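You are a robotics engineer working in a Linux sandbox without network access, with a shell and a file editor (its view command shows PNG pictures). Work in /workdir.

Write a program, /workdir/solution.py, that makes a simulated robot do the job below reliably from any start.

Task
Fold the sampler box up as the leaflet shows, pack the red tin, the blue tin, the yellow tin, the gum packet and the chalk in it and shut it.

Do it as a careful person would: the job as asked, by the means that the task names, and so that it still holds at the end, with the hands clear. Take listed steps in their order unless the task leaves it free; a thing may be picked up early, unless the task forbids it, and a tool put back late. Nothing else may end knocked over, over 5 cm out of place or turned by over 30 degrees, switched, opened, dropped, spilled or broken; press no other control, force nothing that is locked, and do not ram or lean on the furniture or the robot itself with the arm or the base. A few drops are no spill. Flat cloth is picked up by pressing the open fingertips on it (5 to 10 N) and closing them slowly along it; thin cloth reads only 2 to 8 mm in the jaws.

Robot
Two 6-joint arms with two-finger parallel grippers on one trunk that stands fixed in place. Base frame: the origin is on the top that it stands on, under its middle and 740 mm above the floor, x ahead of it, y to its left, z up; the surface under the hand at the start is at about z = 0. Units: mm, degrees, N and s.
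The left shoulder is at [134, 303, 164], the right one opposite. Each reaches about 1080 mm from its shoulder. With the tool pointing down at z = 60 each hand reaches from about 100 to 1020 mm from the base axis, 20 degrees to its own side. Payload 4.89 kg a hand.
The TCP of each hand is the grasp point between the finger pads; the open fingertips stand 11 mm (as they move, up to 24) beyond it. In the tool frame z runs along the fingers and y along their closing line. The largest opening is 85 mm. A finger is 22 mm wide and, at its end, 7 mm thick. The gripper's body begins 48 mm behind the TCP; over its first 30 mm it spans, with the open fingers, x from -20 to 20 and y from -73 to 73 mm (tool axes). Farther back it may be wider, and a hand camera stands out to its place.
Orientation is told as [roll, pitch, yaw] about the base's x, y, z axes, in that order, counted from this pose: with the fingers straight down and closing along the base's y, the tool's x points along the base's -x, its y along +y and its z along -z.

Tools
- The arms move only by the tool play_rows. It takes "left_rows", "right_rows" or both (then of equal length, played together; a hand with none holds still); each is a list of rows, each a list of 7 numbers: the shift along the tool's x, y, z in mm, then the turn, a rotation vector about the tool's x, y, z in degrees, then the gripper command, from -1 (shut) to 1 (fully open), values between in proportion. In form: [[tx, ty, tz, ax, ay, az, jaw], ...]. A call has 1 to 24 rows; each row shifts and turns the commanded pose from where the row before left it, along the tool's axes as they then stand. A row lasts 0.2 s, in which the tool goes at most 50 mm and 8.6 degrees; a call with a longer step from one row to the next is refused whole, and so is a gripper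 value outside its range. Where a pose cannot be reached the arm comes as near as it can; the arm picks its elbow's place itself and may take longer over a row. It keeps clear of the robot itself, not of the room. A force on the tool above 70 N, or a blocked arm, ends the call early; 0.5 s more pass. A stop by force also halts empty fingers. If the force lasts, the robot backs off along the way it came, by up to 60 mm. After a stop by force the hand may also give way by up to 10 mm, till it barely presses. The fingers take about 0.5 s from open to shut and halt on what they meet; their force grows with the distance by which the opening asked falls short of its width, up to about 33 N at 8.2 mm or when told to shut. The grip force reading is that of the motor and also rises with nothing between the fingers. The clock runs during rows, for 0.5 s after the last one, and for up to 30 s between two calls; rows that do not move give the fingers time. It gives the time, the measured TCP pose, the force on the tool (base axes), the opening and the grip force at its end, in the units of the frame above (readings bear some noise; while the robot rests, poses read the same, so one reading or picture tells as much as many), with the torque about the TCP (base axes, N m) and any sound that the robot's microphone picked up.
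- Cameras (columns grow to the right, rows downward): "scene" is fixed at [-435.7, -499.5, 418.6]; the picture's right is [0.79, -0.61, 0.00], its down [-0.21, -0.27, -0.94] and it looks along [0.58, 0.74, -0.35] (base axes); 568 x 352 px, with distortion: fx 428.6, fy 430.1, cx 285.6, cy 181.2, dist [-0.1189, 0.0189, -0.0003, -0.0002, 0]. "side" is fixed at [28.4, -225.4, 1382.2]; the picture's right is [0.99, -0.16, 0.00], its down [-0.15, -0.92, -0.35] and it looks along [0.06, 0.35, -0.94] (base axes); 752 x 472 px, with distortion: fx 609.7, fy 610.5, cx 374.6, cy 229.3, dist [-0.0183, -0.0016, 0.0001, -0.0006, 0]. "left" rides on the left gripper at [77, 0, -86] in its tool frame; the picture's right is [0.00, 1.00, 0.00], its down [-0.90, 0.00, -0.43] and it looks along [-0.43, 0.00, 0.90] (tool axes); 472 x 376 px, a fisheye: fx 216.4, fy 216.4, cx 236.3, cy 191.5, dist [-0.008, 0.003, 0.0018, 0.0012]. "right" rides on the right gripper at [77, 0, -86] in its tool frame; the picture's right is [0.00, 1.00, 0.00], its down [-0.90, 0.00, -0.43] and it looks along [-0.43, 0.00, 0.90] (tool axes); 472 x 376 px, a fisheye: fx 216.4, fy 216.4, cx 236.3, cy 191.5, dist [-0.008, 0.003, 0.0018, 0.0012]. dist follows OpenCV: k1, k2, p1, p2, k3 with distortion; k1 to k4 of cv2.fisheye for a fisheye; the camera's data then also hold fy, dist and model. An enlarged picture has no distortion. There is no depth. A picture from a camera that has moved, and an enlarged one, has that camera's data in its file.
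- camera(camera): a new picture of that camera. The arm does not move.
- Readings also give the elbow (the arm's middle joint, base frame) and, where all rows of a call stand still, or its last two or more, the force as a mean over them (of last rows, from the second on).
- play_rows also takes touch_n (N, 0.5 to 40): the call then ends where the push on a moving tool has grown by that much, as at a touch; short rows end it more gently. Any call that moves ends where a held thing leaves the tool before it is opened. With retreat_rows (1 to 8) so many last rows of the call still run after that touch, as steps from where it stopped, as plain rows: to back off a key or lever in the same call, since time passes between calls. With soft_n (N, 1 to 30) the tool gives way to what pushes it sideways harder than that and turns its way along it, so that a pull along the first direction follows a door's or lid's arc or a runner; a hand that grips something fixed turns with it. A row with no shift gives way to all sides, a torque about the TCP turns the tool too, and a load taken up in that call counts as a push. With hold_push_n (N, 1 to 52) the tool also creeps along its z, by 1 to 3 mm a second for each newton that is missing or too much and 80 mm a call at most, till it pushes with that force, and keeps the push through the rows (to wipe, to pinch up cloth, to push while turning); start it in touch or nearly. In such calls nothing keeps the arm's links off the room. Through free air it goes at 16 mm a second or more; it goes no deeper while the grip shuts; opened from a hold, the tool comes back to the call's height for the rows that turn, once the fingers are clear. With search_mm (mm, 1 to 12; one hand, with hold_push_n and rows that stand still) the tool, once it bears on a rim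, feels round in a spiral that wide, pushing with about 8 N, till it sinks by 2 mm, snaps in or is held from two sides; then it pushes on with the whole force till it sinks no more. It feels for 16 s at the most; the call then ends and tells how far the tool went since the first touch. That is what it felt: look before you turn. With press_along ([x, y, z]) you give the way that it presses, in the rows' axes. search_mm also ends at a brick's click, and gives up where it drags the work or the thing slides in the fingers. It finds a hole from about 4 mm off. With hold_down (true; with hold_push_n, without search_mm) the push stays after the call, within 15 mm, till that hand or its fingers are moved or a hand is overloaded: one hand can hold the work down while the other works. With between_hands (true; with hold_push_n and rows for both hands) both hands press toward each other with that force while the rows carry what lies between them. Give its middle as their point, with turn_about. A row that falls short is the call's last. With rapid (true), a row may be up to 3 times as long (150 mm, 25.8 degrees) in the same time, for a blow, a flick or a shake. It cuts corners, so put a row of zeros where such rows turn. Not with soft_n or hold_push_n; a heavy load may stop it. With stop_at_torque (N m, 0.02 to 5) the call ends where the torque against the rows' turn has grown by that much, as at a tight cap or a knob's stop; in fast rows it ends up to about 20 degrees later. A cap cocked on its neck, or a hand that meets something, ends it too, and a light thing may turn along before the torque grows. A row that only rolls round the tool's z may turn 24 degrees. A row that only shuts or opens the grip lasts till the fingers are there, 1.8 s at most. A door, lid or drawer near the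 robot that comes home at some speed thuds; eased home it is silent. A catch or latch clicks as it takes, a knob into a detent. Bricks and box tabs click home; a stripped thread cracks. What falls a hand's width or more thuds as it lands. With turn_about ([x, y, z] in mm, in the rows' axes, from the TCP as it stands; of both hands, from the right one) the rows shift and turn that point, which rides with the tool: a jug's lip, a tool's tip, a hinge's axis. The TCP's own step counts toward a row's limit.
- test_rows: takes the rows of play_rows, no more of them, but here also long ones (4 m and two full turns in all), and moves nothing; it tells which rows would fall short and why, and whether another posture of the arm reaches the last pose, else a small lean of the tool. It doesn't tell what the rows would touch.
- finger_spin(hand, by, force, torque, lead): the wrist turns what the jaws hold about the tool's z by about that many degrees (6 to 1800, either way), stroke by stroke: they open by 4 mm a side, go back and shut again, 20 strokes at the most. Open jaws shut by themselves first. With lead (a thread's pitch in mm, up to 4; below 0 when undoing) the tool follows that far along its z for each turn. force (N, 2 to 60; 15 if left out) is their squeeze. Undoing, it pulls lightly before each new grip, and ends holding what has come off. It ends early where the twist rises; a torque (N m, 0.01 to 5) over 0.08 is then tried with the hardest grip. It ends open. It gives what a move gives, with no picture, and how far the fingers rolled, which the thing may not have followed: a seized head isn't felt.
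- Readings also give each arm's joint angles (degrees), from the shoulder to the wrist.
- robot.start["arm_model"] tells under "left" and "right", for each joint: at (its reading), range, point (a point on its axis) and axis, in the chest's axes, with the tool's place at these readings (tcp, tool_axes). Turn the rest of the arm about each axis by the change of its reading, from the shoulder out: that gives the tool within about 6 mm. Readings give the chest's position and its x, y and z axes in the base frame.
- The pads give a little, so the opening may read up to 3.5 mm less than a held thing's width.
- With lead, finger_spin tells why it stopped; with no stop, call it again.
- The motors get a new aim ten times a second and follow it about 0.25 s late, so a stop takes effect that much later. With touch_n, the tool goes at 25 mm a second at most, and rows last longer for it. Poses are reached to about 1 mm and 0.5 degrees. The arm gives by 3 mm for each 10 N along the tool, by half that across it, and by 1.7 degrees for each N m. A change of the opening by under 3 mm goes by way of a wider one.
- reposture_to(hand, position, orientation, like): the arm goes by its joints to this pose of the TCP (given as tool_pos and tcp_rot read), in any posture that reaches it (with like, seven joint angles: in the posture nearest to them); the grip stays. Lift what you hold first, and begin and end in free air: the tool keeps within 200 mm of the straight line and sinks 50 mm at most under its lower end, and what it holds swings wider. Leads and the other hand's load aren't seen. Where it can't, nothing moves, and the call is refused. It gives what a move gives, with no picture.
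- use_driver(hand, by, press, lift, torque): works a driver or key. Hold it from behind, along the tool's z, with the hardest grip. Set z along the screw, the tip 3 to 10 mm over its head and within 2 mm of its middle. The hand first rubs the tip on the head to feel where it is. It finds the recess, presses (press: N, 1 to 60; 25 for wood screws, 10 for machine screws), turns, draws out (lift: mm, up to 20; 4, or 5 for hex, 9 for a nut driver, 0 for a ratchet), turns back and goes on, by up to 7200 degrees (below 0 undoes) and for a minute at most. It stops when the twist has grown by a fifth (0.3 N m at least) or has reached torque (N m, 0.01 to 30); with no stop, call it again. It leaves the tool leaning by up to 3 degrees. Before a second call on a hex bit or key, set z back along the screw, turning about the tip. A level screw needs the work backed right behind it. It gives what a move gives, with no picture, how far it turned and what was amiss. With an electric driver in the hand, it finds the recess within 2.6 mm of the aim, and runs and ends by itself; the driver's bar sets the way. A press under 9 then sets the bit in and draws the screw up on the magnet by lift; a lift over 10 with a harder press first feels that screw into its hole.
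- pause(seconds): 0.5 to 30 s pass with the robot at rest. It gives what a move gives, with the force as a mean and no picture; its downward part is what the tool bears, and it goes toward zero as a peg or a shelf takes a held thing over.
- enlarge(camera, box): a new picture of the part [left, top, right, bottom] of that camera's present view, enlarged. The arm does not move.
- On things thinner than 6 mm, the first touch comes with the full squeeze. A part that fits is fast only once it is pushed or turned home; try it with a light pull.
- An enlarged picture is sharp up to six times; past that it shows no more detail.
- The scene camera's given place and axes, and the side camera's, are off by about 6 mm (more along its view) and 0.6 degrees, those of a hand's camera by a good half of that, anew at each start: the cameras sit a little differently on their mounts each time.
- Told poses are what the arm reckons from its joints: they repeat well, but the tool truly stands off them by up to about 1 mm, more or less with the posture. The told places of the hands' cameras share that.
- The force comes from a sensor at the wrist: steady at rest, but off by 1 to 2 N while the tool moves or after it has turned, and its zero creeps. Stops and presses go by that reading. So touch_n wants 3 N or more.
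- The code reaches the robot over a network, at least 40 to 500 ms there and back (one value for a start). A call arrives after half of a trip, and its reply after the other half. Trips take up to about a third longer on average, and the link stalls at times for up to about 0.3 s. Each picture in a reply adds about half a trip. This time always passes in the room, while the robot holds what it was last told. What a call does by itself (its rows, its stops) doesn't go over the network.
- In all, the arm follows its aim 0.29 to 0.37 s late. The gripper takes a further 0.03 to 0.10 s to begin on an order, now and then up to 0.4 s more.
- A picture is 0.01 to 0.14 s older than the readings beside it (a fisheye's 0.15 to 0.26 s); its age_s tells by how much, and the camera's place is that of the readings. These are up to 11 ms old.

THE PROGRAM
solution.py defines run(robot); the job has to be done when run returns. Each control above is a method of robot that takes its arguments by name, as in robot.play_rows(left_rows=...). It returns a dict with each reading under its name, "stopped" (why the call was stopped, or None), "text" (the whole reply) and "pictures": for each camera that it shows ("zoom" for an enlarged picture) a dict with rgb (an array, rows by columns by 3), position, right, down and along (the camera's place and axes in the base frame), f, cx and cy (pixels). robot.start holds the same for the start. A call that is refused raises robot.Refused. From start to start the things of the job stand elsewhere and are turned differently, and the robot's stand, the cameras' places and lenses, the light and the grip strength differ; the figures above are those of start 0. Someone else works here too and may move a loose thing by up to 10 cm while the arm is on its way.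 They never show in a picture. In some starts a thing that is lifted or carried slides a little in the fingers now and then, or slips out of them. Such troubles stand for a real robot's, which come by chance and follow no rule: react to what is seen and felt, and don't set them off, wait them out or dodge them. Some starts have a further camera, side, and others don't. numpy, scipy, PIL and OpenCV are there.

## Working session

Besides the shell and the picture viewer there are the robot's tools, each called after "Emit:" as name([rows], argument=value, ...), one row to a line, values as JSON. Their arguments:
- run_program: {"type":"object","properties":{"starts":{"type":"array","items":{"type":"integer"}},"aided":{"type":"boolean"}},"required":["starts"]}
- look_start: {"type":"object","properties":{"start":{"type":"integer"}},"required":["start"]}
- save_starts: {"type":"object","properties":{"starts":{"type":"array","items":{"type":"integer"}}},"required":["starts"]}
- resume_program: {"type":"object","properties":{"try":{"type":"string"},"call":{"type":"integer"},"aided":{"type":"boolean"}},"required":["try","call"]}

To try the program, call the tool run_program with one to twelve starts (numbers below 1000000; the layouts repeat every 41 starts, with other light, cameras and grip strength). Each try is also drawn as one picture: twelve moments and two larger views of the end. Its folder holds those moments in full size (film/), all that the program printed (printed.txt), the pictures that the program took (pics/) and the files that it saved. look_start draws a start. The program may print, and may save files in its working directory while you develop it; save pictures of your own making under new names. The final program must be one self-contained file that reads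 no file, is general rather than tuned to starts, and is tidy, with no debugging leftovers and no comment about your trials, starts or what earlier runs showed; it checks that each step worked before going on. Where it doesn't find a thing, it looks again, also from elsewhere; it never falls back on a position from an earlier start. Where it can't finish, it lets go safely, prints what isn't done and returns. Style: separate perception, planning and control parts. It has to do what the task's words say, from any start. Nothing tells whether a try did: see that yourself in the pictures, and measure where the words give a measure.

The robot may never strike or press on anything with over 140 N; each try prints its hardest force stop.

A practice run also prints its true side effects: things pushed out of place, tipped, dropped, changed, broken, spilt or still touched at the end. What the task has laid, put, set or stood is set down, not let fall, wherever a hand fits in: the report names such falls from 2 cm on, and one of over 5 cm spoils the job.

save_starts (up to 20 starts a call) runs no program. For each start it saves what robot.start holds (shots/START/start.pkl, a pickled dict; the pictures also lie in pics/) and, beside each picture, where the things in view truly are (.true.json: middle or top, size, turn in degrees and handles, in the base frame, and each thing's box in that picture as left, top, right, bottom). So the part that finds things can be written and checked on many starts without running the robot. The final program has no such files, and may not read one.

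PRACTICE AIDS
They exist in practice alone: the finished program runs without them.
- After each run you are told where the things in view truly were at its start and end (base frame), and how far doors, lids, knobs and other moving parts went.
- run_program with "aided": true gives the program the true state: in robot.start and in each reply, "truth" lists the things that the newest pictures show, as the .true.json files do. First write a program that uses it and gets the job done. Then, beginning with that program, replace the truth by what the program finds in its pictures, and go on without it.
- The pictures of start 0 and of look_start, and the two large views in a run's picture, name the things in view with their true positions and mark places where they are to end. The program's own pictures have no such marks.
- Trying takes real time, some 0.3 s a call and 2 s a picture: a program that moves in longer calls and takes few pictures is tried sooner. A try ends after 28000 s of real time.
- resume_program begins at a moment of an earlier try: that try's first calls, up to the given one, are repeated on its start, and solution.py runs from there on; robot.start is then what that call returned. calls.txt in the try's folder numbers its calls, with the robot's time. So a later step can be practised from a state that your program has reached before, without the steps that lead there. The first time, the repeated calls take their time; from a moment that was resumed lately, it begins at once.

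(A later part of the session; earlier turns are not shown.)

```bash
cd /workdir && ls && wc -l src/*.py && cat src/a_geom.py src/c_plan.py
```

```text
L.sh
blank.png
body.py
dry.py
kin.py
lib.py
m.png
m2.png
mk.sh
mont.py
parts.py
pics
pl.py
runs
s1.py
s2.py
shots
solution.py
src
start0
summ.py
summ2.py
t.py
vis.py
vk.py
   92 src/a_geom.py
  184 src/c_plan.py
  117 src/c_strokes.py
  110 src/d_ctrl.py
   44 src/dbg.py
   69 src/e_job.py
   20 src/main.py
  636 total
"""Fold the sampler box, pack the five things in it and shut it.

Parts: geometry, perception, planning, control, and the job that joins them.
Lengths are in mm, angles in degrees, forces in N.
"""
import heapq
import itertools
from collections import namedtuple

import cv2
import numpy as np
from scipy import ndimage, optimize
from scipy.spatial.transform import Rotation

# ----------------------------------------------------------------------------
# Geometry
# ----------------------------------------------------------------------------

X, Y, Z = np.eye(3)
HANDS = ("left", "right")
OTHER = {"left": "right", "right": "left"}
FINGERS_DOWN = np.diag([-1.0, 1.0, -1.0])
WIDEST = 85.0
HALF_FINGER = 11.0

# A TCP place, the tool's axes as columns, and the opening of the jaws.
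Pose = namedtuple("Pose", "p R gap")


class Trouble(Exception):
    """A step cannot be done, or did not work."""


def sin(a):
    return np.sin(np.radians(a))


def cos(a):
    return np.cos(np.radians(a))


def dot(a, b):
    return (a * b).sum(-1)


def wrap(a, period=360):
    return (a + period / 2) % period - period / 2


def bearing(a):
    return np.array([cos(a), sin(a), 0.0])


def turn(axis, angle):
    return cv2.Rodrigues(np.asarray(axis, float) * np.radians(angle))[0]


def tool_axes(yaw, lean=0, toward=0):
    """Fingers down and turned by yaw, then the wrist leant toward a bearing."""
    return turn(bearing(toward + 90), lean) @ turn(Z, yaw) @ FINGERS_DOWN


def tip_reach(gap):
    """How far the fingertips stand beyond the TCP at this opening."""
    return np.sqrt(57.5 ** 2 - (gap / 2 - 5.7) ** 2) - 33.9


def tip_at(point, axes, gap=0, x=0, y=0):
    """The pose that puts the point (x, y) of the fingertips' plane on `point`."""
    return Pose(np.asarray(point, float) - axes @ [x, y, tip_reach(gap)], axes, gap)


def shifted(pose, by):
    return pose._replace(p=pose.p + by)


class Place(namedtuple("Place", "x y yaw")):
    """A frame on the table."""

    def along(self, direction):
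        return np.asarray(direction, float) @ turn(Z, self.yaw).T

    def point(self, local):
        return self.along(local) + [self.x, self.y, 0]

    def local(self, point):
        return (np.asarray(point, float) - [self.x, self.y, 0]) @ turn(Z, self.yaw)

    def pose(self, local):
        return Pose(self.point(local.p), turn(Z, self.yaw) @ local.R, local.gap)


# ----------------------------------------------------------------------------
# Planning: the arms as capsules, and ways through free air
# ----------------------------------------------------------------------------

SHOULDER = {"left": np.array([60.0, 420, 164]), "right": np.array([60.0, -420, 164])}
MIRROR = {"left": -1, "right": 1}
JOINT_RANGE = np.array([[-170, 170], [-95, 112], [2, 159], [-66, 273], [15, 165], [-175, 175]])
MM_PER_DEGREE = np.array([3, 3, 7, 3, 3, 2])
# Foot, shoulder, upper arm, elbow, forearm, three wrist links, knuckles, two fingers, camera.
LINK_RADIUS = np.array([85, 85, 80, 55, 38, 40, 40, 40, 18, 13, 13, 20.0])
MAST = np.array([[[0, 0, 0], [0, 0, 40]], [[-85, 0, 85], [45, 0, 85]], [[0, 0, 90], [-220, 0, 1000]]], float)
MAST_RADIUS = np.array([52, 27, 21.0])
TABLE_EDGE = -105
STANDBY = {"left": tip_at([-170, 230, 190], tool_axes(0, 20, 180)), "right": tip_at([260, 60, 230], tool_axes(90))}


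def stack(poses):
    return Pose(*(np.array(part, float) for part in zip(*poses)))


def joints(hand, pose):
    """Inverse kinematics (elbow up) of one pose or of a stack of poses."""
    side, z = MIRROR[hand], pose.R[..., 2]
    wrist = pose.p - 242 * z - SHOULDER[hand]
    swing = np.arctan2(wrist[..., 1], wrist[..., 0])
    swing = swing - side * np.arcsin(np.minimum(134 / np.hypot(wrist[..., 0], wrist[..., 1]), 1))
    out = np.stack([np.cos(swing), np.sin(swing), 0 * swing], -1)
    pitch = np.arctan2(dot(z, out), z[..., 2]) - np.pi / 2
    stub = out * np.sin(pitch)[..., None] + Z * np.cos(pitch)[..., None]
    far, high = dot(wrist - 100 * stub, out), (wrist - 100 * stub)[..., 2]
    elbow = np.arccos(np.clip((far ** 2 + high ** 2 - 425 ** 2 - 392 ** 2) / (2 * 425 * 392), -1, 1))
    lift = np.arctan2(far, high) - np.arctan2(392 * np.sin(elbow), 425 + 392 * np.cos(elbow))
    bend = np.arccos(np.clip(side * dot(z, np.cross(Z, out)), -1, 1))
    roll = side * np.arctan2(dot(pose.R[..., 0], np.cross(stub, z)), -dot(pose.R[..., 0], stub))
    q = wrap(np.degrees(np.stack([side * swing, lift, elbow, lift + elbow + np.pi / 2 - pitch, bend, roll], -1)))
    q[..., 3] = wrap(q[..., 3] - 103) + 103
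    return q


def links(hand, q, gap=0):
    """Forward kinematics: the tool's pose and the end points of the links' capsules."""
    side, origin = MIRROR[hand], SHOULDER[hand]
    swing, lift, elbow, nod, bend, roll = np.radians(np.moveaxis(q, -1, 0))[..., None]
    out = X * np.cos(swing) + side * Y * np.sin(swing)
    across = side * np.cross(Z, out)
    upper, fore, stub, ahead = (out * np.sin(a) + Z * np.cos(a) for a in
                                (lift, lift + elbow, lift + elbow - nod + np.pi / 2, lift + elbow - nod + np.pi))
    shoulder, knee = origin + 138 * across, origin + 7 * across + 425 * upper
    wrist1 = knee + 392 * fore
    wrist2 = wrist1 + 127 * across
    wrist3 = wrist2 + 100 * stub
    z = across * np.cos(bend) + ahead * np.sin(bend)
    x = np.cross(stub, z) * np.sin(side * roll) - stub * np.cos(roll)
    y = np.cross(z, x)
    tcp, half = wrist3 + 242 * z, np.asarray(gap)[..., None] / 2
    ends = [(origin - 130 * Z + 0 * x, origin + 20 * Z + 0 * x), (shoulder - 100 * across, shoulder + 20 * across),
            (shoulder, shoulder + 400 * upper), (knee + 20 * across, knee + 140 * across), (knee + 10 * fore, wrist1),
            (wrist1 - 20 * across, wrist1 + 120 * across), (wrist2 - 20 * stub, wrist3), (wrist3 - 20 * z, tcp - 100 * z),
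            (tcp - (48 + 0.15 * half) * y - 66 * z, tcp + (48 + 0.15 * half) * y - 66 * z),
            (tcp + (half + 14) * y - 24 * z, tcp + (half + 3) * y + 12 * z),
            (tcp - (half + 14) * y - 24 * z, tcp - (half + 3) * y + 12 * z),
            (tcp + 40 * x - 115 * z, tcp + 82 * x - 98 * z)]
    return Pose(tcp, np.stack([x, y, z], -1), gap), np.stack([np.stack(pair, -2) for pair in ends], -3)


def least_gap(first, first_radius, second, second_radius):
    """The least distance between two sets of capsules."""
    a, b = first[..., :, None, 0, :], second[..., None, :, 0, :]
    u, v, w = first[..., :, None, 1, :] - a, second[..., None, :, 1, :] - b, a - b
    uu, uv, vv, uw, vw = dot(u, u), dot(u, v), dot(v, v), dot(u, w), dot(v, w)
    s = np.clip((uv * vw - vv * uw) / (uu * vv - uv * uv + 1e-6), 0, 1)
    t = np.clip((uv * s + vw) / vv, 0, 1)
    s = np.clip((uv * t - uw) / uu, 0, 1)
    apart = np.linalg.norm(w + s[..., None] * u - t[..., None] * v, axis=-1)
    return (apart - first_radius[:, None] - second_radius).min((-1, -2))


def between_arms(first, second):
    return least_gap(first, LINK_RADIUS, second, LINK_RADIUS)


def leeway(hand, q, gap=0):
    """How far one arm is from its joints' ends, itself, the mast, the table and the leaflet; and its capsules."""
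    body, r = links(hand, q, gap)[1], LINK_RADIUS
    x, y, z = np.moveaxis(body, -1, 0)
    bulk = [5, 6, 7, 8, 11]
    margins = [
        (np.minimum(q - JOINT_RANGE[:, 0], JOINT_RANGE[:, 1] - q) * MM_PER_DEGREE).min(-1),
        least_gap(body[..., :3, :, :], r[:3], body[..., 5:, :, :], r[5:]),
        least_gap(body[..., 4:5, :, :], r[4:5], body[..., 8:, :, :], r[8:]),
        least_gap(body[..., 2:, :, :], r[2:], MAST, MAST_RADIUS),
        (np.maximum(z, TABLE_EDGE - x).min(-1) - r)[..., bulk].min(-1),
        (np.maximum(0.82 * (345 + 0.7 * z - x), z - 265).min(-1) - r).min(-1),
    ]
    return np.min(margins, 0), body


def free_way(hand, start, goal, other, apart, floor, hurdles=None):
    """Poses that take a hand from start to goal above `floor` and clear of everything, or None."""
    other_body = links(OTHER[hand], joints(OTHER[hand], other), other.gap)[1]
    gap = max(start.gap, goal.gap)

    def room(q):
        margin, body = leeway(hand, q, gap)
        margin = np.minimum(margin, between_arms(body, other_body))
        over_work = (body[..., 1] > -110) & (body[..., 1] < 480)
        height = (body[..., 2] - np.where(over_work, floor, 170)).min(-1) - LINK_RADIUS
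        margin = np.minimum(margin, height[..., 4:].min(-1) + 28)
        if hurdles is not None:
            margin = np.minimum(margin, least_gap(body[..., 4:, :, :], LINK_RADIUS[4:], hurdles, np.zeros(len(hurdles))))
        return margin

    ends = joints(hand, stack([start, goal]))
    at_ends = room(ends)
    if between_arms(links(hand, ends[1], goal.gap)[1], other_body) < apart:
        return None

    def passable(q):
        near = np.abs(q[:, None] - ends).max(-1)
        return room(q) >= np.minimum(28, (at_ends - 4 + 0.4 * near).min(-1))

    def line(a, b, stride):
        return np.linspace(a, b, int(np.abs(b - a).max() / stride) + 2)

    chance = np.random.RandomState(0)
    for count in (0, 40, 160):
        spread = np.array([25, 15, 20, 25, 25, 30]) * chance.uniform(0.1, 0.6 + count / 100, (count, 1))
        vias = ends[0] + chance.rand(count, 1) * (ends[1] - ends[0]) + chance.randn(count, 6) * spread
        nodes = np.vstack([ends, vias[passable(vias)]]) if count else ends
        length = np.linalg.norm((nodes[:, None] - nodes) * [2, 2, 2, 1, 1, 0.7], axis=-1)
        queue, reached = [(0, 0, [0])], set()
        while queue:
            _, gone, way = heapq.heappop(queue)
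            if way[-1] in reached or (len(way) > 1 and not passable(line(*nodes[way[-2:]], 2.5)).all()):
                continue
            if way[-1] == 1:
                q = np.vstack([line(nodes[a], nodes[b], 0.5)[1:] for a, b in zip(way, way[1:])])
                return thinned(start, links(hand, q, goal.gap)[0]) + [goal]
            reached.add(way[-1])
            for node in set(range(len(nodes))) - reached:
                farther = gone + length[way[-1], node]
                heapq.heappush(queue, (farther + 1.5 * length[node, 1], farther, way + [node]))
    return None


def thinned(start, dense):
    """Of a dense stack of poses, those that lie about one row apart."""
    kept = [start]
    for p, axes in zip(dense.p, dense.R):
        if np.linalg.norm(p - kept[-1].p) > 34 or np.trace(kept[-1].R.T @ axes) < 1 + 2 * cos(6.8):
            kept.append(Pose(p, axes, dense.gap))
    return kept[1:]


def roomiest(place, hand, strokes, holds=None):
    """Choose among strokes of one hand, and holds of the other, given in the box's frame.

    Earlier ones are preferred while they have ample room. Gives the room and the indices.
    """
    ample = 35
    work = stack([stack([s[i] for i in np.linspace(0, len(s) - 1, 7).astype(int)]) for s in strokes])
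    work_room, work_body = leeway(hand, joints(hand, place.pose(work)), work.gap)
    work_room = np.minimum(work_room.min(1), ample)
    if holds is None:
        return work_room.max(), work_room.argmax(), None
    hold = stack([stack(h) for h in holds])
    hold_room, hold_body = leeway(OTHER[hand], joints(OTHER[hand], place.pose(hold)), hold.gap)
    hold_room = np.minimum(hold_room.min(1), ample)
    best, promise = (-np.inf, 0, 0), work_room.copy()
    for _ in range(10):
        i = promise.argmax()
        rivals = np.flatnonzero(hold_room > best[0])
        if work_room[i] <= best[0] or not len(rivals):
            break
        room = between_arms(work_body[i][:, None], hold_body[rivals, -1][None]).min(0)
        room = np.minimum(np.minimum(room, hold_room[rivals]), work_room[i])
        if room.max() > best[0]:
            best = (room.max(), i, rivals[room.argmax()])
            promise = np.minimum(work_room, between_arms(work_body, hold_body[best[2], -1]).min(1))
        work_room[i] = -np.inf
        promise[work_room <= best[0]] = -np.inf
    return best
```

```bash
cd /workdir && cat src/c_strokes.py src/d_ctrl.py
```

```text
# ----------------------------------------------------------------------------
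# Planning: the strokes that fold the card, in the box's frame
# ----------------------------------------------------------------------------

HOVER = 75
# The end of the shut fingers, in tool axes from the middle of their tips.
FINGER_CORNERS = np.array([[x * HALF_FINGER, y * half, z] for x in (1, -1) for y in (1, -1)
                           for half, z in ((6.5, 0), (12.5, -6))])


class Crease(namedtuple("Crease", "u v out width")):
    """A crease that lies on the table: its middle, the bearing of its panel and that panel's width."""

    def point(self, radius, angle, along=0, under=0):
        """A point at `radius` from the crease, `under` behind the middle of the panel raised by `angle`."""
        out = bearing(self.out)
        return (np.array([self.u, self.v, 1.5]) + along * bearing(self.out + 90)
                + (radius * cos(angle) + under * sin(angle)) * out + (radius * sin(angle) - under * cos(angle)) * Z)


FRONT = Crease(0, 81.8, 90, 100.2)
BACK = Crease(0, -81.8, 270, 201.3)


def holds_at(points, leans=(0, 15, 30, 40)):
    """Ways to press on the card with the shut fingers: each a pose above it and one in touch."""
    holds = []
    for lean, point, toward, flip in itertools.product(leans, points, range(0, 360, 20), (0, 180)):
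        if flip == 0 or lean == 15:
            touch = tip_at([*point, 3], tool_axes(toward + flip, lean, toward), x=bool(lean) * -cos(flip) * HALF_FINGER)
            holds.append([shifted(touch, HOVER * Z), touch])
    return holds


def lifting_course(crease, end, along=0):
    """Where the edge of a finger goes that bears on a panel's edge, takes it up and pushes it on to `end`."""
    points = [crease.point(crease.width + 8, 0, along) + HOVER * Z]
    for angle in np.linspace(0, end, int(end * crease.width / 230) + 2):
        bite = np.interp(angle, [0, 20, 55, 80], [4, 7, 8, 11])
        points.append(crease.point(crease.width - bite, angle, along, np.interp(angle, [0, 60], [2.5, 1.5])))
    return points


def lifting_strokes(crease, end, places, tilts=(0,)):
    """The ways to go that course with the side of the shut fingers."""
    strokes = []
    for tilt, along, flip in itertools.product(tilts, places, (180, 0)):
        axes = turn(bearing(crease.out), tilt) @ tool_axes(crease.out + flip)
        strokes.append([tip_at(point, axes, x=cos(flip) * HALF_FINGER) for point in lifting_course(crease, end, along)])
    return strokes


def ear_strokes(side, end, angle):
    """The shut fingers sweep an ear round its upright crease, at its foot so that the side wall does not tip."""
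    strokes = []
    for lean, aside, flip in itertools.product((15, 22, 30, 8), (15, 30, 0, 45, -15), (0, 180)):
        if flip and lean > 15:
            continue
        toward = end * (90 - side * aside)
        axes, poses = tool_axes(toward + flip, lean, toward), []
        outline = FINGER_CORNERS @ axes.T
        foot = np.array([side * 81.3, end * 78.3, 6 - outline[:, 2].min()])
        for a in np.linspace(-25, angle, 19):
            along, face = np.array([-side * sin(a), end * cos(a), 0]), np.array([side * cos(a), end * sin(a), 0])
            poses.append(tip_at(foot + 41 * along + (1.5 - (outline @ face).min()) * face, axes))
        strokes.append([shifted(poses[0], 65 * Z + 8 * side * X)] + poses)
    return strokes


def on_inner_wall(radius, angle):
    """A point on the outer face of the inner wall, rolled by `angle` over the top of the upright front wall."""
    return np.array([0, 81.8 - 5.9 * sin(angle / 2) - radius * sin(angle) + 1.5 * cos(angle),
                     50.4 + 5.9 * cos(angle / 2) + radius * cos(angle) + 1.5 * sin(angle)])


def front_stroke():
    """Raise the front wall by the edge of the inner wall, then lay the inner wall over."""
    points = lifting_course(FRONT, 90) + [on_inner_wall(np.interp(a, [0, 72], [34, 41]), a) for a in range(12, 73, 10)]
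    leans = np.interp(range(len(points)), [20, len(points) - 3], [0, 18])
    return [tip_at(point, tool_axes(270, lean, 90), x=-HALF_FINGER) for point, lean in zip(points, leans)]


def straddling_strokes():
    """From the end of the front stroke: turn the jaws across the wall, open them and go down over it."""
    top = on_inner_wall(41, 85)[2]
    course = ((48, top, 0), (68, top, 42), (67, 47, 40), (66, 42, 37), (68, 34, 32), (71, 24, 26), (73, 16, 22))
    return [[tip_at([0, 52, top], tool_axes(270))] + [tip_at([0, v, z], tool_axes(yaw), gap) for v, z, gap in course] for yaw in (180, 0)]


def lid_strokes():
    """A slanting finger gets under the lid where it juts over the table's edge, raises it and lays it over."""
    course = [(BACK.point(172, a), np.interp(a, [0, 90], [60, 28])) for a in range(-12, 91, 6)]
    course += [([0, -81.8 + r * sin(a), 51.8 + r * cos(a)], 28) for a, r in zip(range(6, 91, 6), np.linspace(120, 105, 15))]
    return [[tip_at(point, tool_axes(toward, lean, toward), x=HALF_FINGER) for point, lean in course]
            for toward in (270, 285, 300)]


def on_lid(back, lid, along, inward, u=0):
    """A point `along` the lid from its crease and `inward` of it, for these angles of back wall and lid."""
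    return np.array([u, -81.8 - 48.8 * cos(back) - along * cos(back + lid) + inward * sin(back + lid),
                     1.5 + 48.8 * sin(back) + along * sin(back + lid) + inward * cos(back + lid)])


def tucking_strokes(side, back, lid, end):
    """A fingertip presses a wing in past square and takes the lid down by it."""
    angles = np.vstack([np.linspace((back, lid), (90, lid + 6), 7), np.linspace((90, lid + 6), (90, end), 11)[1:]])
    course = [on_lid(back, lid, 105, 17, side * 112)] + [on_lid(a, b, 105, 20, side * 76) for a, b in angles]
    strokes = []
    for lean, aside in itertools.product((25, 35, 45, 15), (0, 25, -25, 50, -50)):
        toward = 90 - 90 * side + aside
        axes = tool_axes(toward, lean, toward)
        outline = FINGER_CORNERS @ axes.T
        lead = FINGER_CORNERS[(side * outline[:, 0]).argmin()] * [1, bool(aside), 1]
        strokes.append([tip_at(point - axes @ lead, axes) for point in course])
    return strokes


# ----------------------------------------------------------------------------
# Control
# ----------------------------------------------------------------------------

class Arms:
    """Moves the hands along poses in the base frame and keeps track of what they were told."""

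    def __init__(self, robot):
        self.robot = robot
        self.reading = robot.start
        self.aim = {hand: self.measured(hand) for hand in HANDS}
        self.tare = {hand: np.zeros(3) for hand in HANDS}
        self.floor = 65
        self.hurdles = None

    def measured(self, hand):
        axes = Rotation.from_euler("xyz", self.reading[hand + "_tcp_rot"], degrees=True).as_matrix() @ FINGERS_DOWN
        return Pose(np.array(self.reading[hand + "_tool_pos"], float), axes,
                    min(self.reading[hand + "_finger_gap"], WIDEST))

    def force(self, hand):
        return np.array(self.reading[hand + "_ft_force"]) - self.tare[hand]

    def rebase(self, hand):
        self.aim[hand] = self.measured(hand)._replace(gap=self.aim[hand].gap)

    def rows(self, hand, poses, step, swing):
        """Yield (row, the pose after it, the number of poses done) along the poses."""
        here = self.aim[hand]
        for done, goal in enumerate(poses):
            spin = Rotation.from_matrix(here.R.T @ goal.R).as_rotvec(degrees=True)
            count = int(max(np.linalg.norm(goal.p - here.p) / step, np.linalg.norm(spin) / swing)) + 1
            shift, opening = (goal.p - here.p) / count, (goal.gap - here.gap) / count
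            for i in range(count):
                row = [*(here.R.T @ shift), *(spin / count), np.clip(2 * (here.gap + opening) / WIDEST - 1, -1, 1)]
                here = Pose(here.p + shift, here.R @ turn(spin / count, 1), here.gap + opening)
                yield [float(value) for value in row], here, done + (i == count - 1)

    def follow(self, hand, poses, step=46, swing=8.4):
        """Go through the poses, `step` mm and `swing` degrees a row at the most."""
        poses = list(poses)
        while poses:
            rows, passed, done = zip(*itertools.islice(self.rows(hand, poses, step, swing), 24))
            self.reading = self.robot.play_rows(**{hand + "_rows": list(rows)})
            stopped = self.reading["stopped"]
            if not stopped:
                self.aim[hand], poses = passed[-1], poses[done[-1]:]
                if np.linalg.norm(self.measured(hand).p - self.aim[hand].p) > 25:
                    self.rebase(hand)
                    raise Trouble("the %s hand did not get to its aim" % hand)
                continue
            self.rebase(hand)
            if "left the tool" not in stopped:
                raise Trouble("the %s hand was stopped: %s" % (hand, stopped))
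            poses = poses[done[np.argmin([np.linalg.norm(pose.p - self.aim[hand].p) for pose in passed])]:]

    def settle(self, hand, pose):
        """In free air, take out what is left between the told pose and the reached one, and zero the force."""
        for _ in range(3):
            if np.linalg.norm(self.measured(hand).p - pose.p) < 0.4:
                break
            self.rebase(hand)
            self.follow(hand, [pose])
        self.reading = self.robot.pause(seconds=0.5)
        self.tare[hand] = np.array(self.reading[hand + "_ft_force"])

    def shift(self, hand, by, step=46):
        self.follow(hand, [shifted(self.aim[hand], by)], step)

    def jaws(self, hand, gap):
        self.follow(hand, [self.aim[hand]._replace(gap=gap)] * 2)

    def wait(self, seconds):
        self.reading = self.robot.pause(seconds=seconds)

    def press(self, hand, direction, newtons, reach):
        """Advance until the hand pushes with that force. Tells whether it did within `reach`."""
        gone = 0
        while gone < reach:
            missing = newtons + self.force(hand) @ direction
            if missing < 0.15 * newtons:
                return True
            stride = np.clip(missing / 4.5, 0.7, 7)
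            self.shift(hand, direction * stride, 3)
            gone += stride
        return False

    def bring(self, **goals):
        """Take one hand or both through free air; a hand that is in the way steps aside."""
        plans = [[(hand, goals[hand]) for hand in order] for order in itertools.permutations(goals)]
        for hand in HANDS:
            plans.append([(hand, STANDBY[hand]._replace(gap=self.aim[hand].gap))]
                         + [(h, goals[h]) for h in (OTHER[hand], hand) if h in goals])
        if len(goals) == 1:
            plans = plans[:1]
        for apart, plan in itertools.product((28, 18, 8), plans):
            at, ways = dict(self.aim), []
            for hand, goal in plan:
                ways.append(free_way(hand, at[hand], goal, at[OTHER[hand]], apart, self.floor, self.hurdles))
                if ways[-1] is None:
                    break
                at[hand] = goal
            else:
                for (hand, _), way in zip(plan, ways):
                    self.rebase(hand)
                    self.follow(hand, way)
                return
        raise Trouble("no free way for the hands")
```

```bash
cd /workdir && cat src/e_job.py src/dbg.py src/main.py; cat mk.sh dry.py L.sh pl.py vis.py
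```

```text
class Job:
    def __init__(self, robot):
        self.robot=robot
        self.arms = Arms(robot)
        self.holder=None
        self.place=None
    def look(self,tag=''):
        self.robot.truth(tag); self.place=self.robot.place()
    def release(self):
        if self.holder:
            self.arms.shift(self.holder,12*Z,4); self.arms.shift(self.holder,72*Z); self.holder=None
    def set_up(self, hand, strokes, holds, newtons):
        arms=self.arms; place=self.place
        room,i,j=roomiest(place,hand,strokes,holds); log('room',round(room),i,j)
        stroke=[place.pose(p) for p in strokes[i]]; above,touch=[place.pose(p) for p in holds[j]]
        self.release()
        h=OTHER[hand]
        arms.bring(**{h:above,hand:stroke[0]})
        near=shifted(touch,6*Z); arms.follow(h,[near]); arms.settle(h,near)
        arms.press(h,-Z,newtons,30); self.holder=h; say(arms,h,place,'hold')
        return stroke
    def lift(self,hand,crease,stroke):
        arms=self.arms; out=self.place.along(bearing(crease.out))
        beside=shifted(stroke[1],11*out); near=shifted(beside,7*Z)
        arms.follow(hand,[near]); arms.settle(hand,near)
        arms.follow(hand,[shifted(beside,.5*Z)],4)
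        arms.follow(hand,[stroke[1]],3); say(arms,hand,self.place,'bite')
        arms.follow(hand,stroke[2:8],4); say(arms,hand,self.place,'up')
        arms.follow(hand,stroke[8:],5); say(arms,hand,self.place,'end')
    def fold_over(self,hand,crease,end,places,holds,tilts=(0,)):
        arms=self.arms
        stroke=self.set_up(hand,lifting_strokes(crease,end,places,tilts),holds,35)
        self.lift(hand,crease,stroke)
        arms.wait(5)
        back=stroke[:len(stroke)//2:-1]
        arms.follow(hand,back[::2],12)
        arms.shift(hand,8*self.place.along(bearing(crease.out))); arms.shift(hand,45*Z)
    def side(self,s):
        self.fold_over('right' if s>0 else 'left',Crease(81.3*s,0,90-90*s,47.7),148,(0,-45,45),holds_at([(s*u,v) for u in(10,-15) for v in(0,-55,55)]))
    def ear(self,s,e,angle):
        arms=self.arms; hand='right' if e>0 else 'left'
        stroke=self.set_up(hand,ear_strokes(s,e,angle),holds_at([(-s*15,-e*15)],(0,15,30)),20)
        arms.follow(hand,stroke[1:2]); arms.settle(hand,stroke[1])
        arms.follow(hand,stroke[2:],14); arms.wait(5); say(arms,hand,self.place,'ear')
        arms.follow(hand,stroke[:9:-1],14); arms.shift(hand,68*Z)
    def carry(self,hand,grips,*goals):
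        arms=self.arms; goal=goals[-1]; route=[self.place]+[Place(*p) for a,b in zip((self.place,)+goals,goals) for p in np.linspace(a,b,int(abs(a[2]-b[2])/5)+2)[1:]]
        strokes=[[self.place.pose(shifted(g,55*Z))]+[p.pose(g) for p in route] for g in grips]
        room,i,_=roomiest(Place(0,0,0),hand,strokes); log('carry room',room,i); s=strokes[i]
        self.release()
        arms.bring(**{OTHER[hand]:STANDBY[OTHER[hand]],hand:s[0]})
        arms.follow(hand,s[1:2]); arms.settle(hand,s[1]); arms.jaws(hand,0); say(arms,hand,self.place,'grip')
        arms.follow(hand,[p._replace(gap=0) for p in s[2:]],15,5); arms.jaws(hand,s[0].gap); arms.shift(hand,55*Z)
        self.place=Place(*goal)
    def front(self):
        arms=self.arms; hand='right'
        stroke=self.set_up(hand,[front_stroke()],holds_at([(0,-10),(0,-30),(30,-20)],(15,22,30)),35)
        self.lift(hand,FRONT,stroke[:-7]); self.robot.truth('risen',['left'])
        arms.follow(hand,stroke[-7:],8); say(arms,hand,self.place,'over'); self.robot.truth('over',['left'])
        self.release(); arms.bring(left=STANDBY['left'])
        self.roll()
    def roll(self):
        arms=self.arms; hand='right'
        S=straddling_strokes(); room,i,_=roomiest(self.place,hand,S[:1]); log('room',room,i)
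        for p in S[i]:
            arms.follow(hand,[self.place.pose(p)],4); say(arms,hand,self.place); self.robot.truth('',['right'])
        for v,g in((76,15),(78,10),(78.8,0)):
            arms.follow(hand,[self.place.pose(tip_at([0,v,16],p.R,g))]*2); say(arms,hand,self.place); self.robot.truth('',['right'])
        arms.jaws(hand,30); self.robot.truth('open',['right']); arms.shift(hand,70*Z)

# ---- debugging harness
import builtins, time
np.set_printoptions(suppress=True,precision=1,linewidth=200)
LOG=[]
def log(*a):
    if LOG: builtins.print(*a,file=open('log.txt','a'))
    else: builtins.print(*a)
class Spy:
    def __init__(s,r): s.r=r; s.start=r.start; s.Refused=r.Refused; s.T={}; s.n=0; s.items=[]; s.note(r.start)
    def note(s,r):
        s.seen={}
        for t in r.get('truth',[]):
            s.T[t['name'].replace('sampler box ','')]=t
            if t['name'].startswith('sampler') and 'inside' not in t['name']: s.seen[t['name'][12:]]=t.get('now',(t.get('centre'),wrap(t.get('yaw',0)-180),t.get('tilt')))
    def __getattr__(s,k):
        def f(**kw):
            r=getattr(s.r,k)(**kw); s.n+=1; s.last=r
            if k in('camera','enlarge'): s.note(r)
            elif k=='play_rows':
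                extra=[l for l in r['text'].split('\n') if l and not l.startswith(('left_','right_','chest','clock','left joints','right joints'))]
                if extra: log('   !!',s.n,[e[:200] for e in extra])
            return r
        return f
    def truth(s,tag='',cams=('right','left')):
        seen={}
        for c in cams: s.camera(camera=c); seen.update(s.seen)
        log('T',s.n,tag,' '.join(f'{a}={b}' for a,b in {''.join(w[0] for w in k.split()) if ' ' in k else k:v for k,v in sorted(seen.items()) if k=='' or abs(v)>.9}.items()))
    def place(s):
        t=s.T['sampler box']; return Place(*t['centre'][:2],wrap(t['yaw']-180))
    def zoom(s,cam,pt,half=150):
        c=s.camera(camera=cam)['pictures'][cam] if cam not in CAMS else CAMS[cam]; CAMS[cam]=c
        d=np.array(pt,float)-c['position']; z=d@c['along']
        u=c['cx']+c['f']*(d@c['right'])/z; v=c['cy']+c['f']*(d@c['down'])/z; k=c['f']*half/z
        s.enlarge(camera=cam,box=[int(max(0,u-k)),int(max(0,v-k*.63)),int(u+k),int(v+k*.63)])
CAMS={}
def say(arms,h,place,tag=''):
    m=arms.measured(h); B=turn(Z,place.yaw)
    log('  ',arms.robot.n,tag,h[0],'tip',place.local(m.p+m.R[:,2]*tip_reach(m.gap)),'err',(m.p-arms.aim[h].p)@B,'F',arms.force(h)@B,'gap',m.gap)
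def run(robot):
    LOG.append(1); CAMS.update(robot.start.get('pictures',{}))
    try: main(Spy(robot))
    except Exception:
        import traceback; log(traceback.format_exc()[-900:])
def main(robot):
    j=Job(robot); arms=j.arms; j.place=Place(114,229,-90); h='left'
    for k in HANDS: arms.aim[k]=arms.aim[k]._replace(gap=0)
    grips=[tip_at([u,78.8,22],tool_axes(y),34) for u in(0,30) for y in(180,0)]
    j.carry('right',grips,(10,185,-97))
    S=[[shifted(s[0],-50*Y+120*Z),shifted(s[0],-50*Y)]+s for s in lid_strokes()]
    t=tip_at([0,80,52],tool_axes(270,15,90),x=-11); 
    st=j.set_up('left',S,[[shifted(t,40*Z),shifted(t,2*Z)]],15)
    arms.follow(h,st[1:3]); arms.settle(h,st[2])
    def T():
        s={}
        for c in('right','left'):
            robot.camera(camera=c); s.update(robot.seen)
            if 'back wall' in s and 'lid' in s: break
        log('      ',s.get(''),[s.get(k) for k in('back wall','lid','lid flap','left lid wing','right lid wing')])
    for a,b in((3,10),(10,16),(16,20),(20,25),(25,29),(29,31),(31,32),(32,33),(33,34)):
        arms.follow(h,st[a:b],12); say(arms,h,j.place); T()
    for k in range(2): arms.shift(h,-3*Z); say(arms,h,j.place); T()
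    arms.wait(5); arms.shift(h,100*Z,6); T(); j.release(); arms.wait(10); T()
    robot.zoom('scene',j.place.point([0,0,40]),170)
#!/bin/sh
cd /workdir/src; cat a_geom.py $(ls b_*.py 2>/dev/null) c_plan.py c_strokes.py d_ctrl.py e_job.py dbg.py main.py > ../solution.py
import sys,pickle,json,glob
exec(compile(open('solution.py').read(),'solution.py','exec'))
class Mock:
    Refused=Exception
    def __init__(s,n):
        s.start=pickle.load(open(f'shots/{n}/start.pkl','rb')); s.start['truth']=sum((json.load(open(f))['things'] for f in glob.glob(f'shots/{n}/pics/*.true.json')),[])
        s.d=dict(s.start); s.n=0; s.rows=0
    def play_rows(s,**kw):
        d=s.d; w=(99,); s.n+=1
        for i in range(len(kw.get('left_rows') or kw.get('right_rows'))):
            C={}; s.rows+=1
            for h in HANDS:
                p=np.array(d[h+'_tool_pos']);R=Rotation.from_euler('xyz',d[h+'_tcp_rot'],degrees=True).as_matrix()@FINGERS_DOWN
                if h+'_rows' in kw:
                    r=kw[h+'_rows'][i]; assert np.linalg.norm(r[:3])<=50 and np.linalg.norm(r[3:6])<=8.6
                    p=p+R@r[:3]; R=R@Rotation.from_rotvec(r[3:6],degrees=True).as_matrix(); d[h+'_finger_gap']=(r[6]+1)*42.5
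                d[h+'_tool_pos']=p; d[h+'_tcp_rot']=Rotation.from_matrix(R@FINGERS_DOWN).as_euler('xyz',degrees=True)
                low=p[2]+R[2,2]*tip_reach(d[h+'_finger_gap'])-11*abs(R[2,0]); d[h+'_ft_force']=np.array([0,0,3.5*max(0,3-low)])
                m,C[h]=leeway(h,joints(h,Pose(p,R,0)),d[h+'_finger_gap']); w=min(w,(round(m),h))
            w=min(w,(round(between_arms(*C.values())),'both'))
        if w[0]<13: print('TIGHT',s.n,w)
        d['text']='';d['stopped']=None; return dict(d)
    def __getattr__(s,k): return lambda **kw: dict(s.d)
Job.look=lambda s,*a:None
say=lambda *a:None; Spy.truth=lambda *a,**k:None
m=Mock(int(sys.argv[1])); sp=Spy(m)
if len(sys.argv)>2: Spy.place=lambda s:Place(*map(float,sys.argv[2:5]))
t=time.time(); main(sp); print('calls',m.n,'rows',m.rows,'cpu',time.time()-t)
#!/bin/sh
d=$(ls -d /workdir/runs/* | tail -1); echo $d; cut -c1-${1:-200} $d/log.txt
import glob
src=''.join(open(f).read() for f in ['src/a_geom.py']+sorted(glob.glob('src/b_*.py'))+['src/c_plan.py','src/c_strokes.py','src/d_ctrl.py']); exec(src)
np.set_printoptions(suppress=True,precision=1,linewidth=200)
NAMES=['base','sh','up','el','fore','w1','w2','w3','kn','f1','f2','cam']
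def why(place,hand,stroke,hold):
    W=place.pose(stack(stroke));H=place.pose(hold[-1]); a,A=leeway(hand,joints(hand,W),W.gap); b,B=leeway(OTHER[hand],joints(OTHER[hand],H),H.gap)
    w=min((round(float(least_gap(A[k,i:i+1],LINK_RADIUS[i:i+1],B[j:j+1],LINK_RADIUS[j:j+1]))),k,NAMES[i],NAMES[j]) for k in range(0,len(A),3) for i in range(12) for j in range(12))
    return round(a.min()),round(b),w
import numpy as np, cv2, json
from PIL import Image
def load(f):
    c=json.load(open(f[:-4]+'.json')); c={k:(np.array(v) if isinstance(v,list) else v) for k,v in c.items()}; c['rgb']=np.array(Image.open(f).convert('RGB')); return c
def project(c,P):
    d=np.asarray(P,float)-c['position']; x=d@c['right']; y=d@c['down']; z=d@c['along']; m=c.get('model')
    if m=='fisheye':
        r=np.hypot(x,y)+1e-9; t=np.arctan2(r,z); k=c['dist']; s=t*(1+k[0]*t**2+k[1]*t**4+k[2]*t**6+k[3]*t**8)/r; x,y=x*s,y*s
    else:
        z=np.maximum(z,1e-3); x,y=x/z,y/z
        if m=='radial':
            k=c['dist']; r=x*x+y*y; s=1+k[0]*r+k[1]*r*r+k[4]*r**3
            x,y=x*s+2*k[2]*x*y+k[3]*(r+2*x*x),y*s+k[2]*(r+2*y*y)+2*k[3]*x*y
    return np.stack([c['cx']+c['f']*x,c['cy']+c.get('fy',c['f'])*y],-1)
def rect(c,o,eu,ev,ur,vr,k,grid=10):
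    u=np.arange(ur[0],ur[1],1/k);v=np.arange(vr[0],vr[1],1/k);U,V=np.meshgrid(u,v)
    m=project(c,np.array(o)+U[...,None]*np.array(eu)+V[...,None]*np.array(ev)).astype(np.float32)
    im=cv2.remap(c['rgb'],m[...,0],m[...,1],cv2.INTER_LINEAR)
    if grid:
        g=im.copy()
        for a in range(-1000,1000,grid):
            col=(255,0,0) if a%(5*grid)==0 else (255,255,255)
            x=int(round((a-ur[0])*k));y=int(round((a-vr[0])*k))
            cv2.line(g,(x,0),(x,9999),col,1);cv2.line(g,(0,y),(9999,y),col,1)
        im=cv2.addWeighted(im,.75,g,.25,0)
        for a in range(-1000,1000,5*grid):
            cv2.putText(im,str(a),(int((a-ur[0])*k),12),0,.4,(255,255,0));cv2.putText(im,str(a),(0,int((a-vr[0])*k)),0,.4,(255,255,0))
    return im
```

```bash
cd /workdir && ./L.sh 220; ls runs/026_start0 runs/026_start0/pics | head -60; cat runs/026_start0/printed.txt | tail -30
```

```text
/workdir/runs/026_start0
carry room 35.0 0
   8 grip r tip [-0.4 78.9 21.4] err [-0.3  0.2  0.5] F [0.  0.2 0.2] gap 9.6
room 35 1 0
   25 hold r tip [-0.2 90.4 48.2] err [-0.2  0.   5.4] F [ 4.2 -0.2 15. ] gap 0.0
   31  l tip [   2.3 -238.4   78.9] err [ 0.6 -0.7 -0.3] F [-0.3 -0.6 -0.3] gap 0.0
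       ([10.0, 185.0, 7.0], -97.0, 4) [None, 12.8, 101.3, 98.2, 98.1]
   34  l tip [   2.6 -160.3  151.6] err [ 0.4  0.1 -0.4] F [-1.1 -1.2  0.5] gap 0.0
       ([10.0, 185.0, 7.0], -97.0, 4) [None, 12.4, 101.3, 98.2, 98.1]
   37  l tip [  3.  -91.3 167.8] err [ 0.6 -0.2 -0.5] F [-0.9 -1.5  0.5] gap 0.0
       ([10.0, 185.0, 7.0], -97.0, 4) [None, 10.5, 101.3, 98.2, 98.1]
   40  l tip [  2.8 -34.  146.9] err [ 0.3 -0.7 -0. ] F [-1.6 -0.6  1.1] gap 0.0
       ([10.0, 185.0, 4.0], -97.0, 2) [None, 28.7, 101.3, 98.2, 98.0]
   43  l tip [  2.4  -0.4 111.7] err [-0.1  0.6 -0.5] F [-0.4 -0.7  1.9] gap 0.0
       ([10.0, 185.0, 3.0], -97.0, 1) [90.5, 53.8, 101.3, 98.2, 98.0]
   45  l tip [ 2.4  8.8 91.1] err [ 0.   0.1 -0.1] F [-0.3 -0.   1.3] gap 0.0
       ([10.0, 185.0, 3.0], -97.0, 1) [None, 67.0, 101.3, 98.2, 98.0]
   48  l tip [ 1.9 11.8 80.6] err [-0.5  0.   0.4] F [-1.1  0.3  1.3] gap 0.0
       ([10.0, 185.0, 2.0], -97.0, 0) [None, 74.2, 101.3, 98.2, 98.0]
   51  l tip [ 1.9 13.8 68.7] err [-0.5  0.2 -0.3] F [-1.2  0.7  1.6] gap 0.0
       ([10.0, 185.0, 2.0], -97.0, 1) [None, 81.8, 101.2, 98.2, 98.0]
   54  l tip [ 2.6 14.3 57.9] err [ 0.1 -0.   0.1] F [-0.8  0.6  1.5] gap 0.0
       ([10.0, 185.0, 2.0], -97.0, 1) [None, 89.1, 101.1, 98.2, 98.0]
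   57  l tip [ 2.5 14.5 55.1] err [0.1 0.2 0.3] F [-1.5  0.   2. ] gap 0.0
       ([10.0, 185.0, 2.0], -97.0, 0) [None, 90.8, 101.1, 98.2, 98.0]
   60  l tip [ 2.7 14.1 52.2] err [ 0.3 -0.2  0.4] F [-1.7  0.5  4.3] gap 0.0
       ([10.0, 185.0, 2.0], -97.0, 0) [None, 92.3, 101.1, 98.2, 98.0]
       ([10.0, 185.0, 2.0], -97.0, 1) [None, 59.1, 101.0, 98.2, 98.0]
       ([10.0, 185.0, 2.0], -97.0, 0) [None, 59.1, 101.0, 98.2, 98.0]
runs/026_start0:
calls.txt
film
film.png
log.txt
pics
printed.txt
solution.py

runs/026_start0/pics:
382_zoom.json
382_zoom.png
415_right.json
415_right.png
416_left.json
416_left.png
418_right.json
418_right.png
419_left.json
419_left.png
421_right.json
421_right.png
422_left.json
422_left.png
425_right.json
425_right.png
426_left.json
426_left.png
428_right.json
428_right.png
430_right.json
430_right.png
431_left.json
431_left.png
433_right.json
433_right.png
434_left.json
434_left.png
436_right.json
436_right.png
437_left.json
437_left.png
439_right.json
439_right.png
440_left.json
440_left.png
442_right.json
442_right.png
443_left.json
443_left.png
445_right.json
445_right.png
446_left.json
446_left.png
449_right.json
449_right.png
450_left.json
450_left.png
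455_right.json
455_right.png
```

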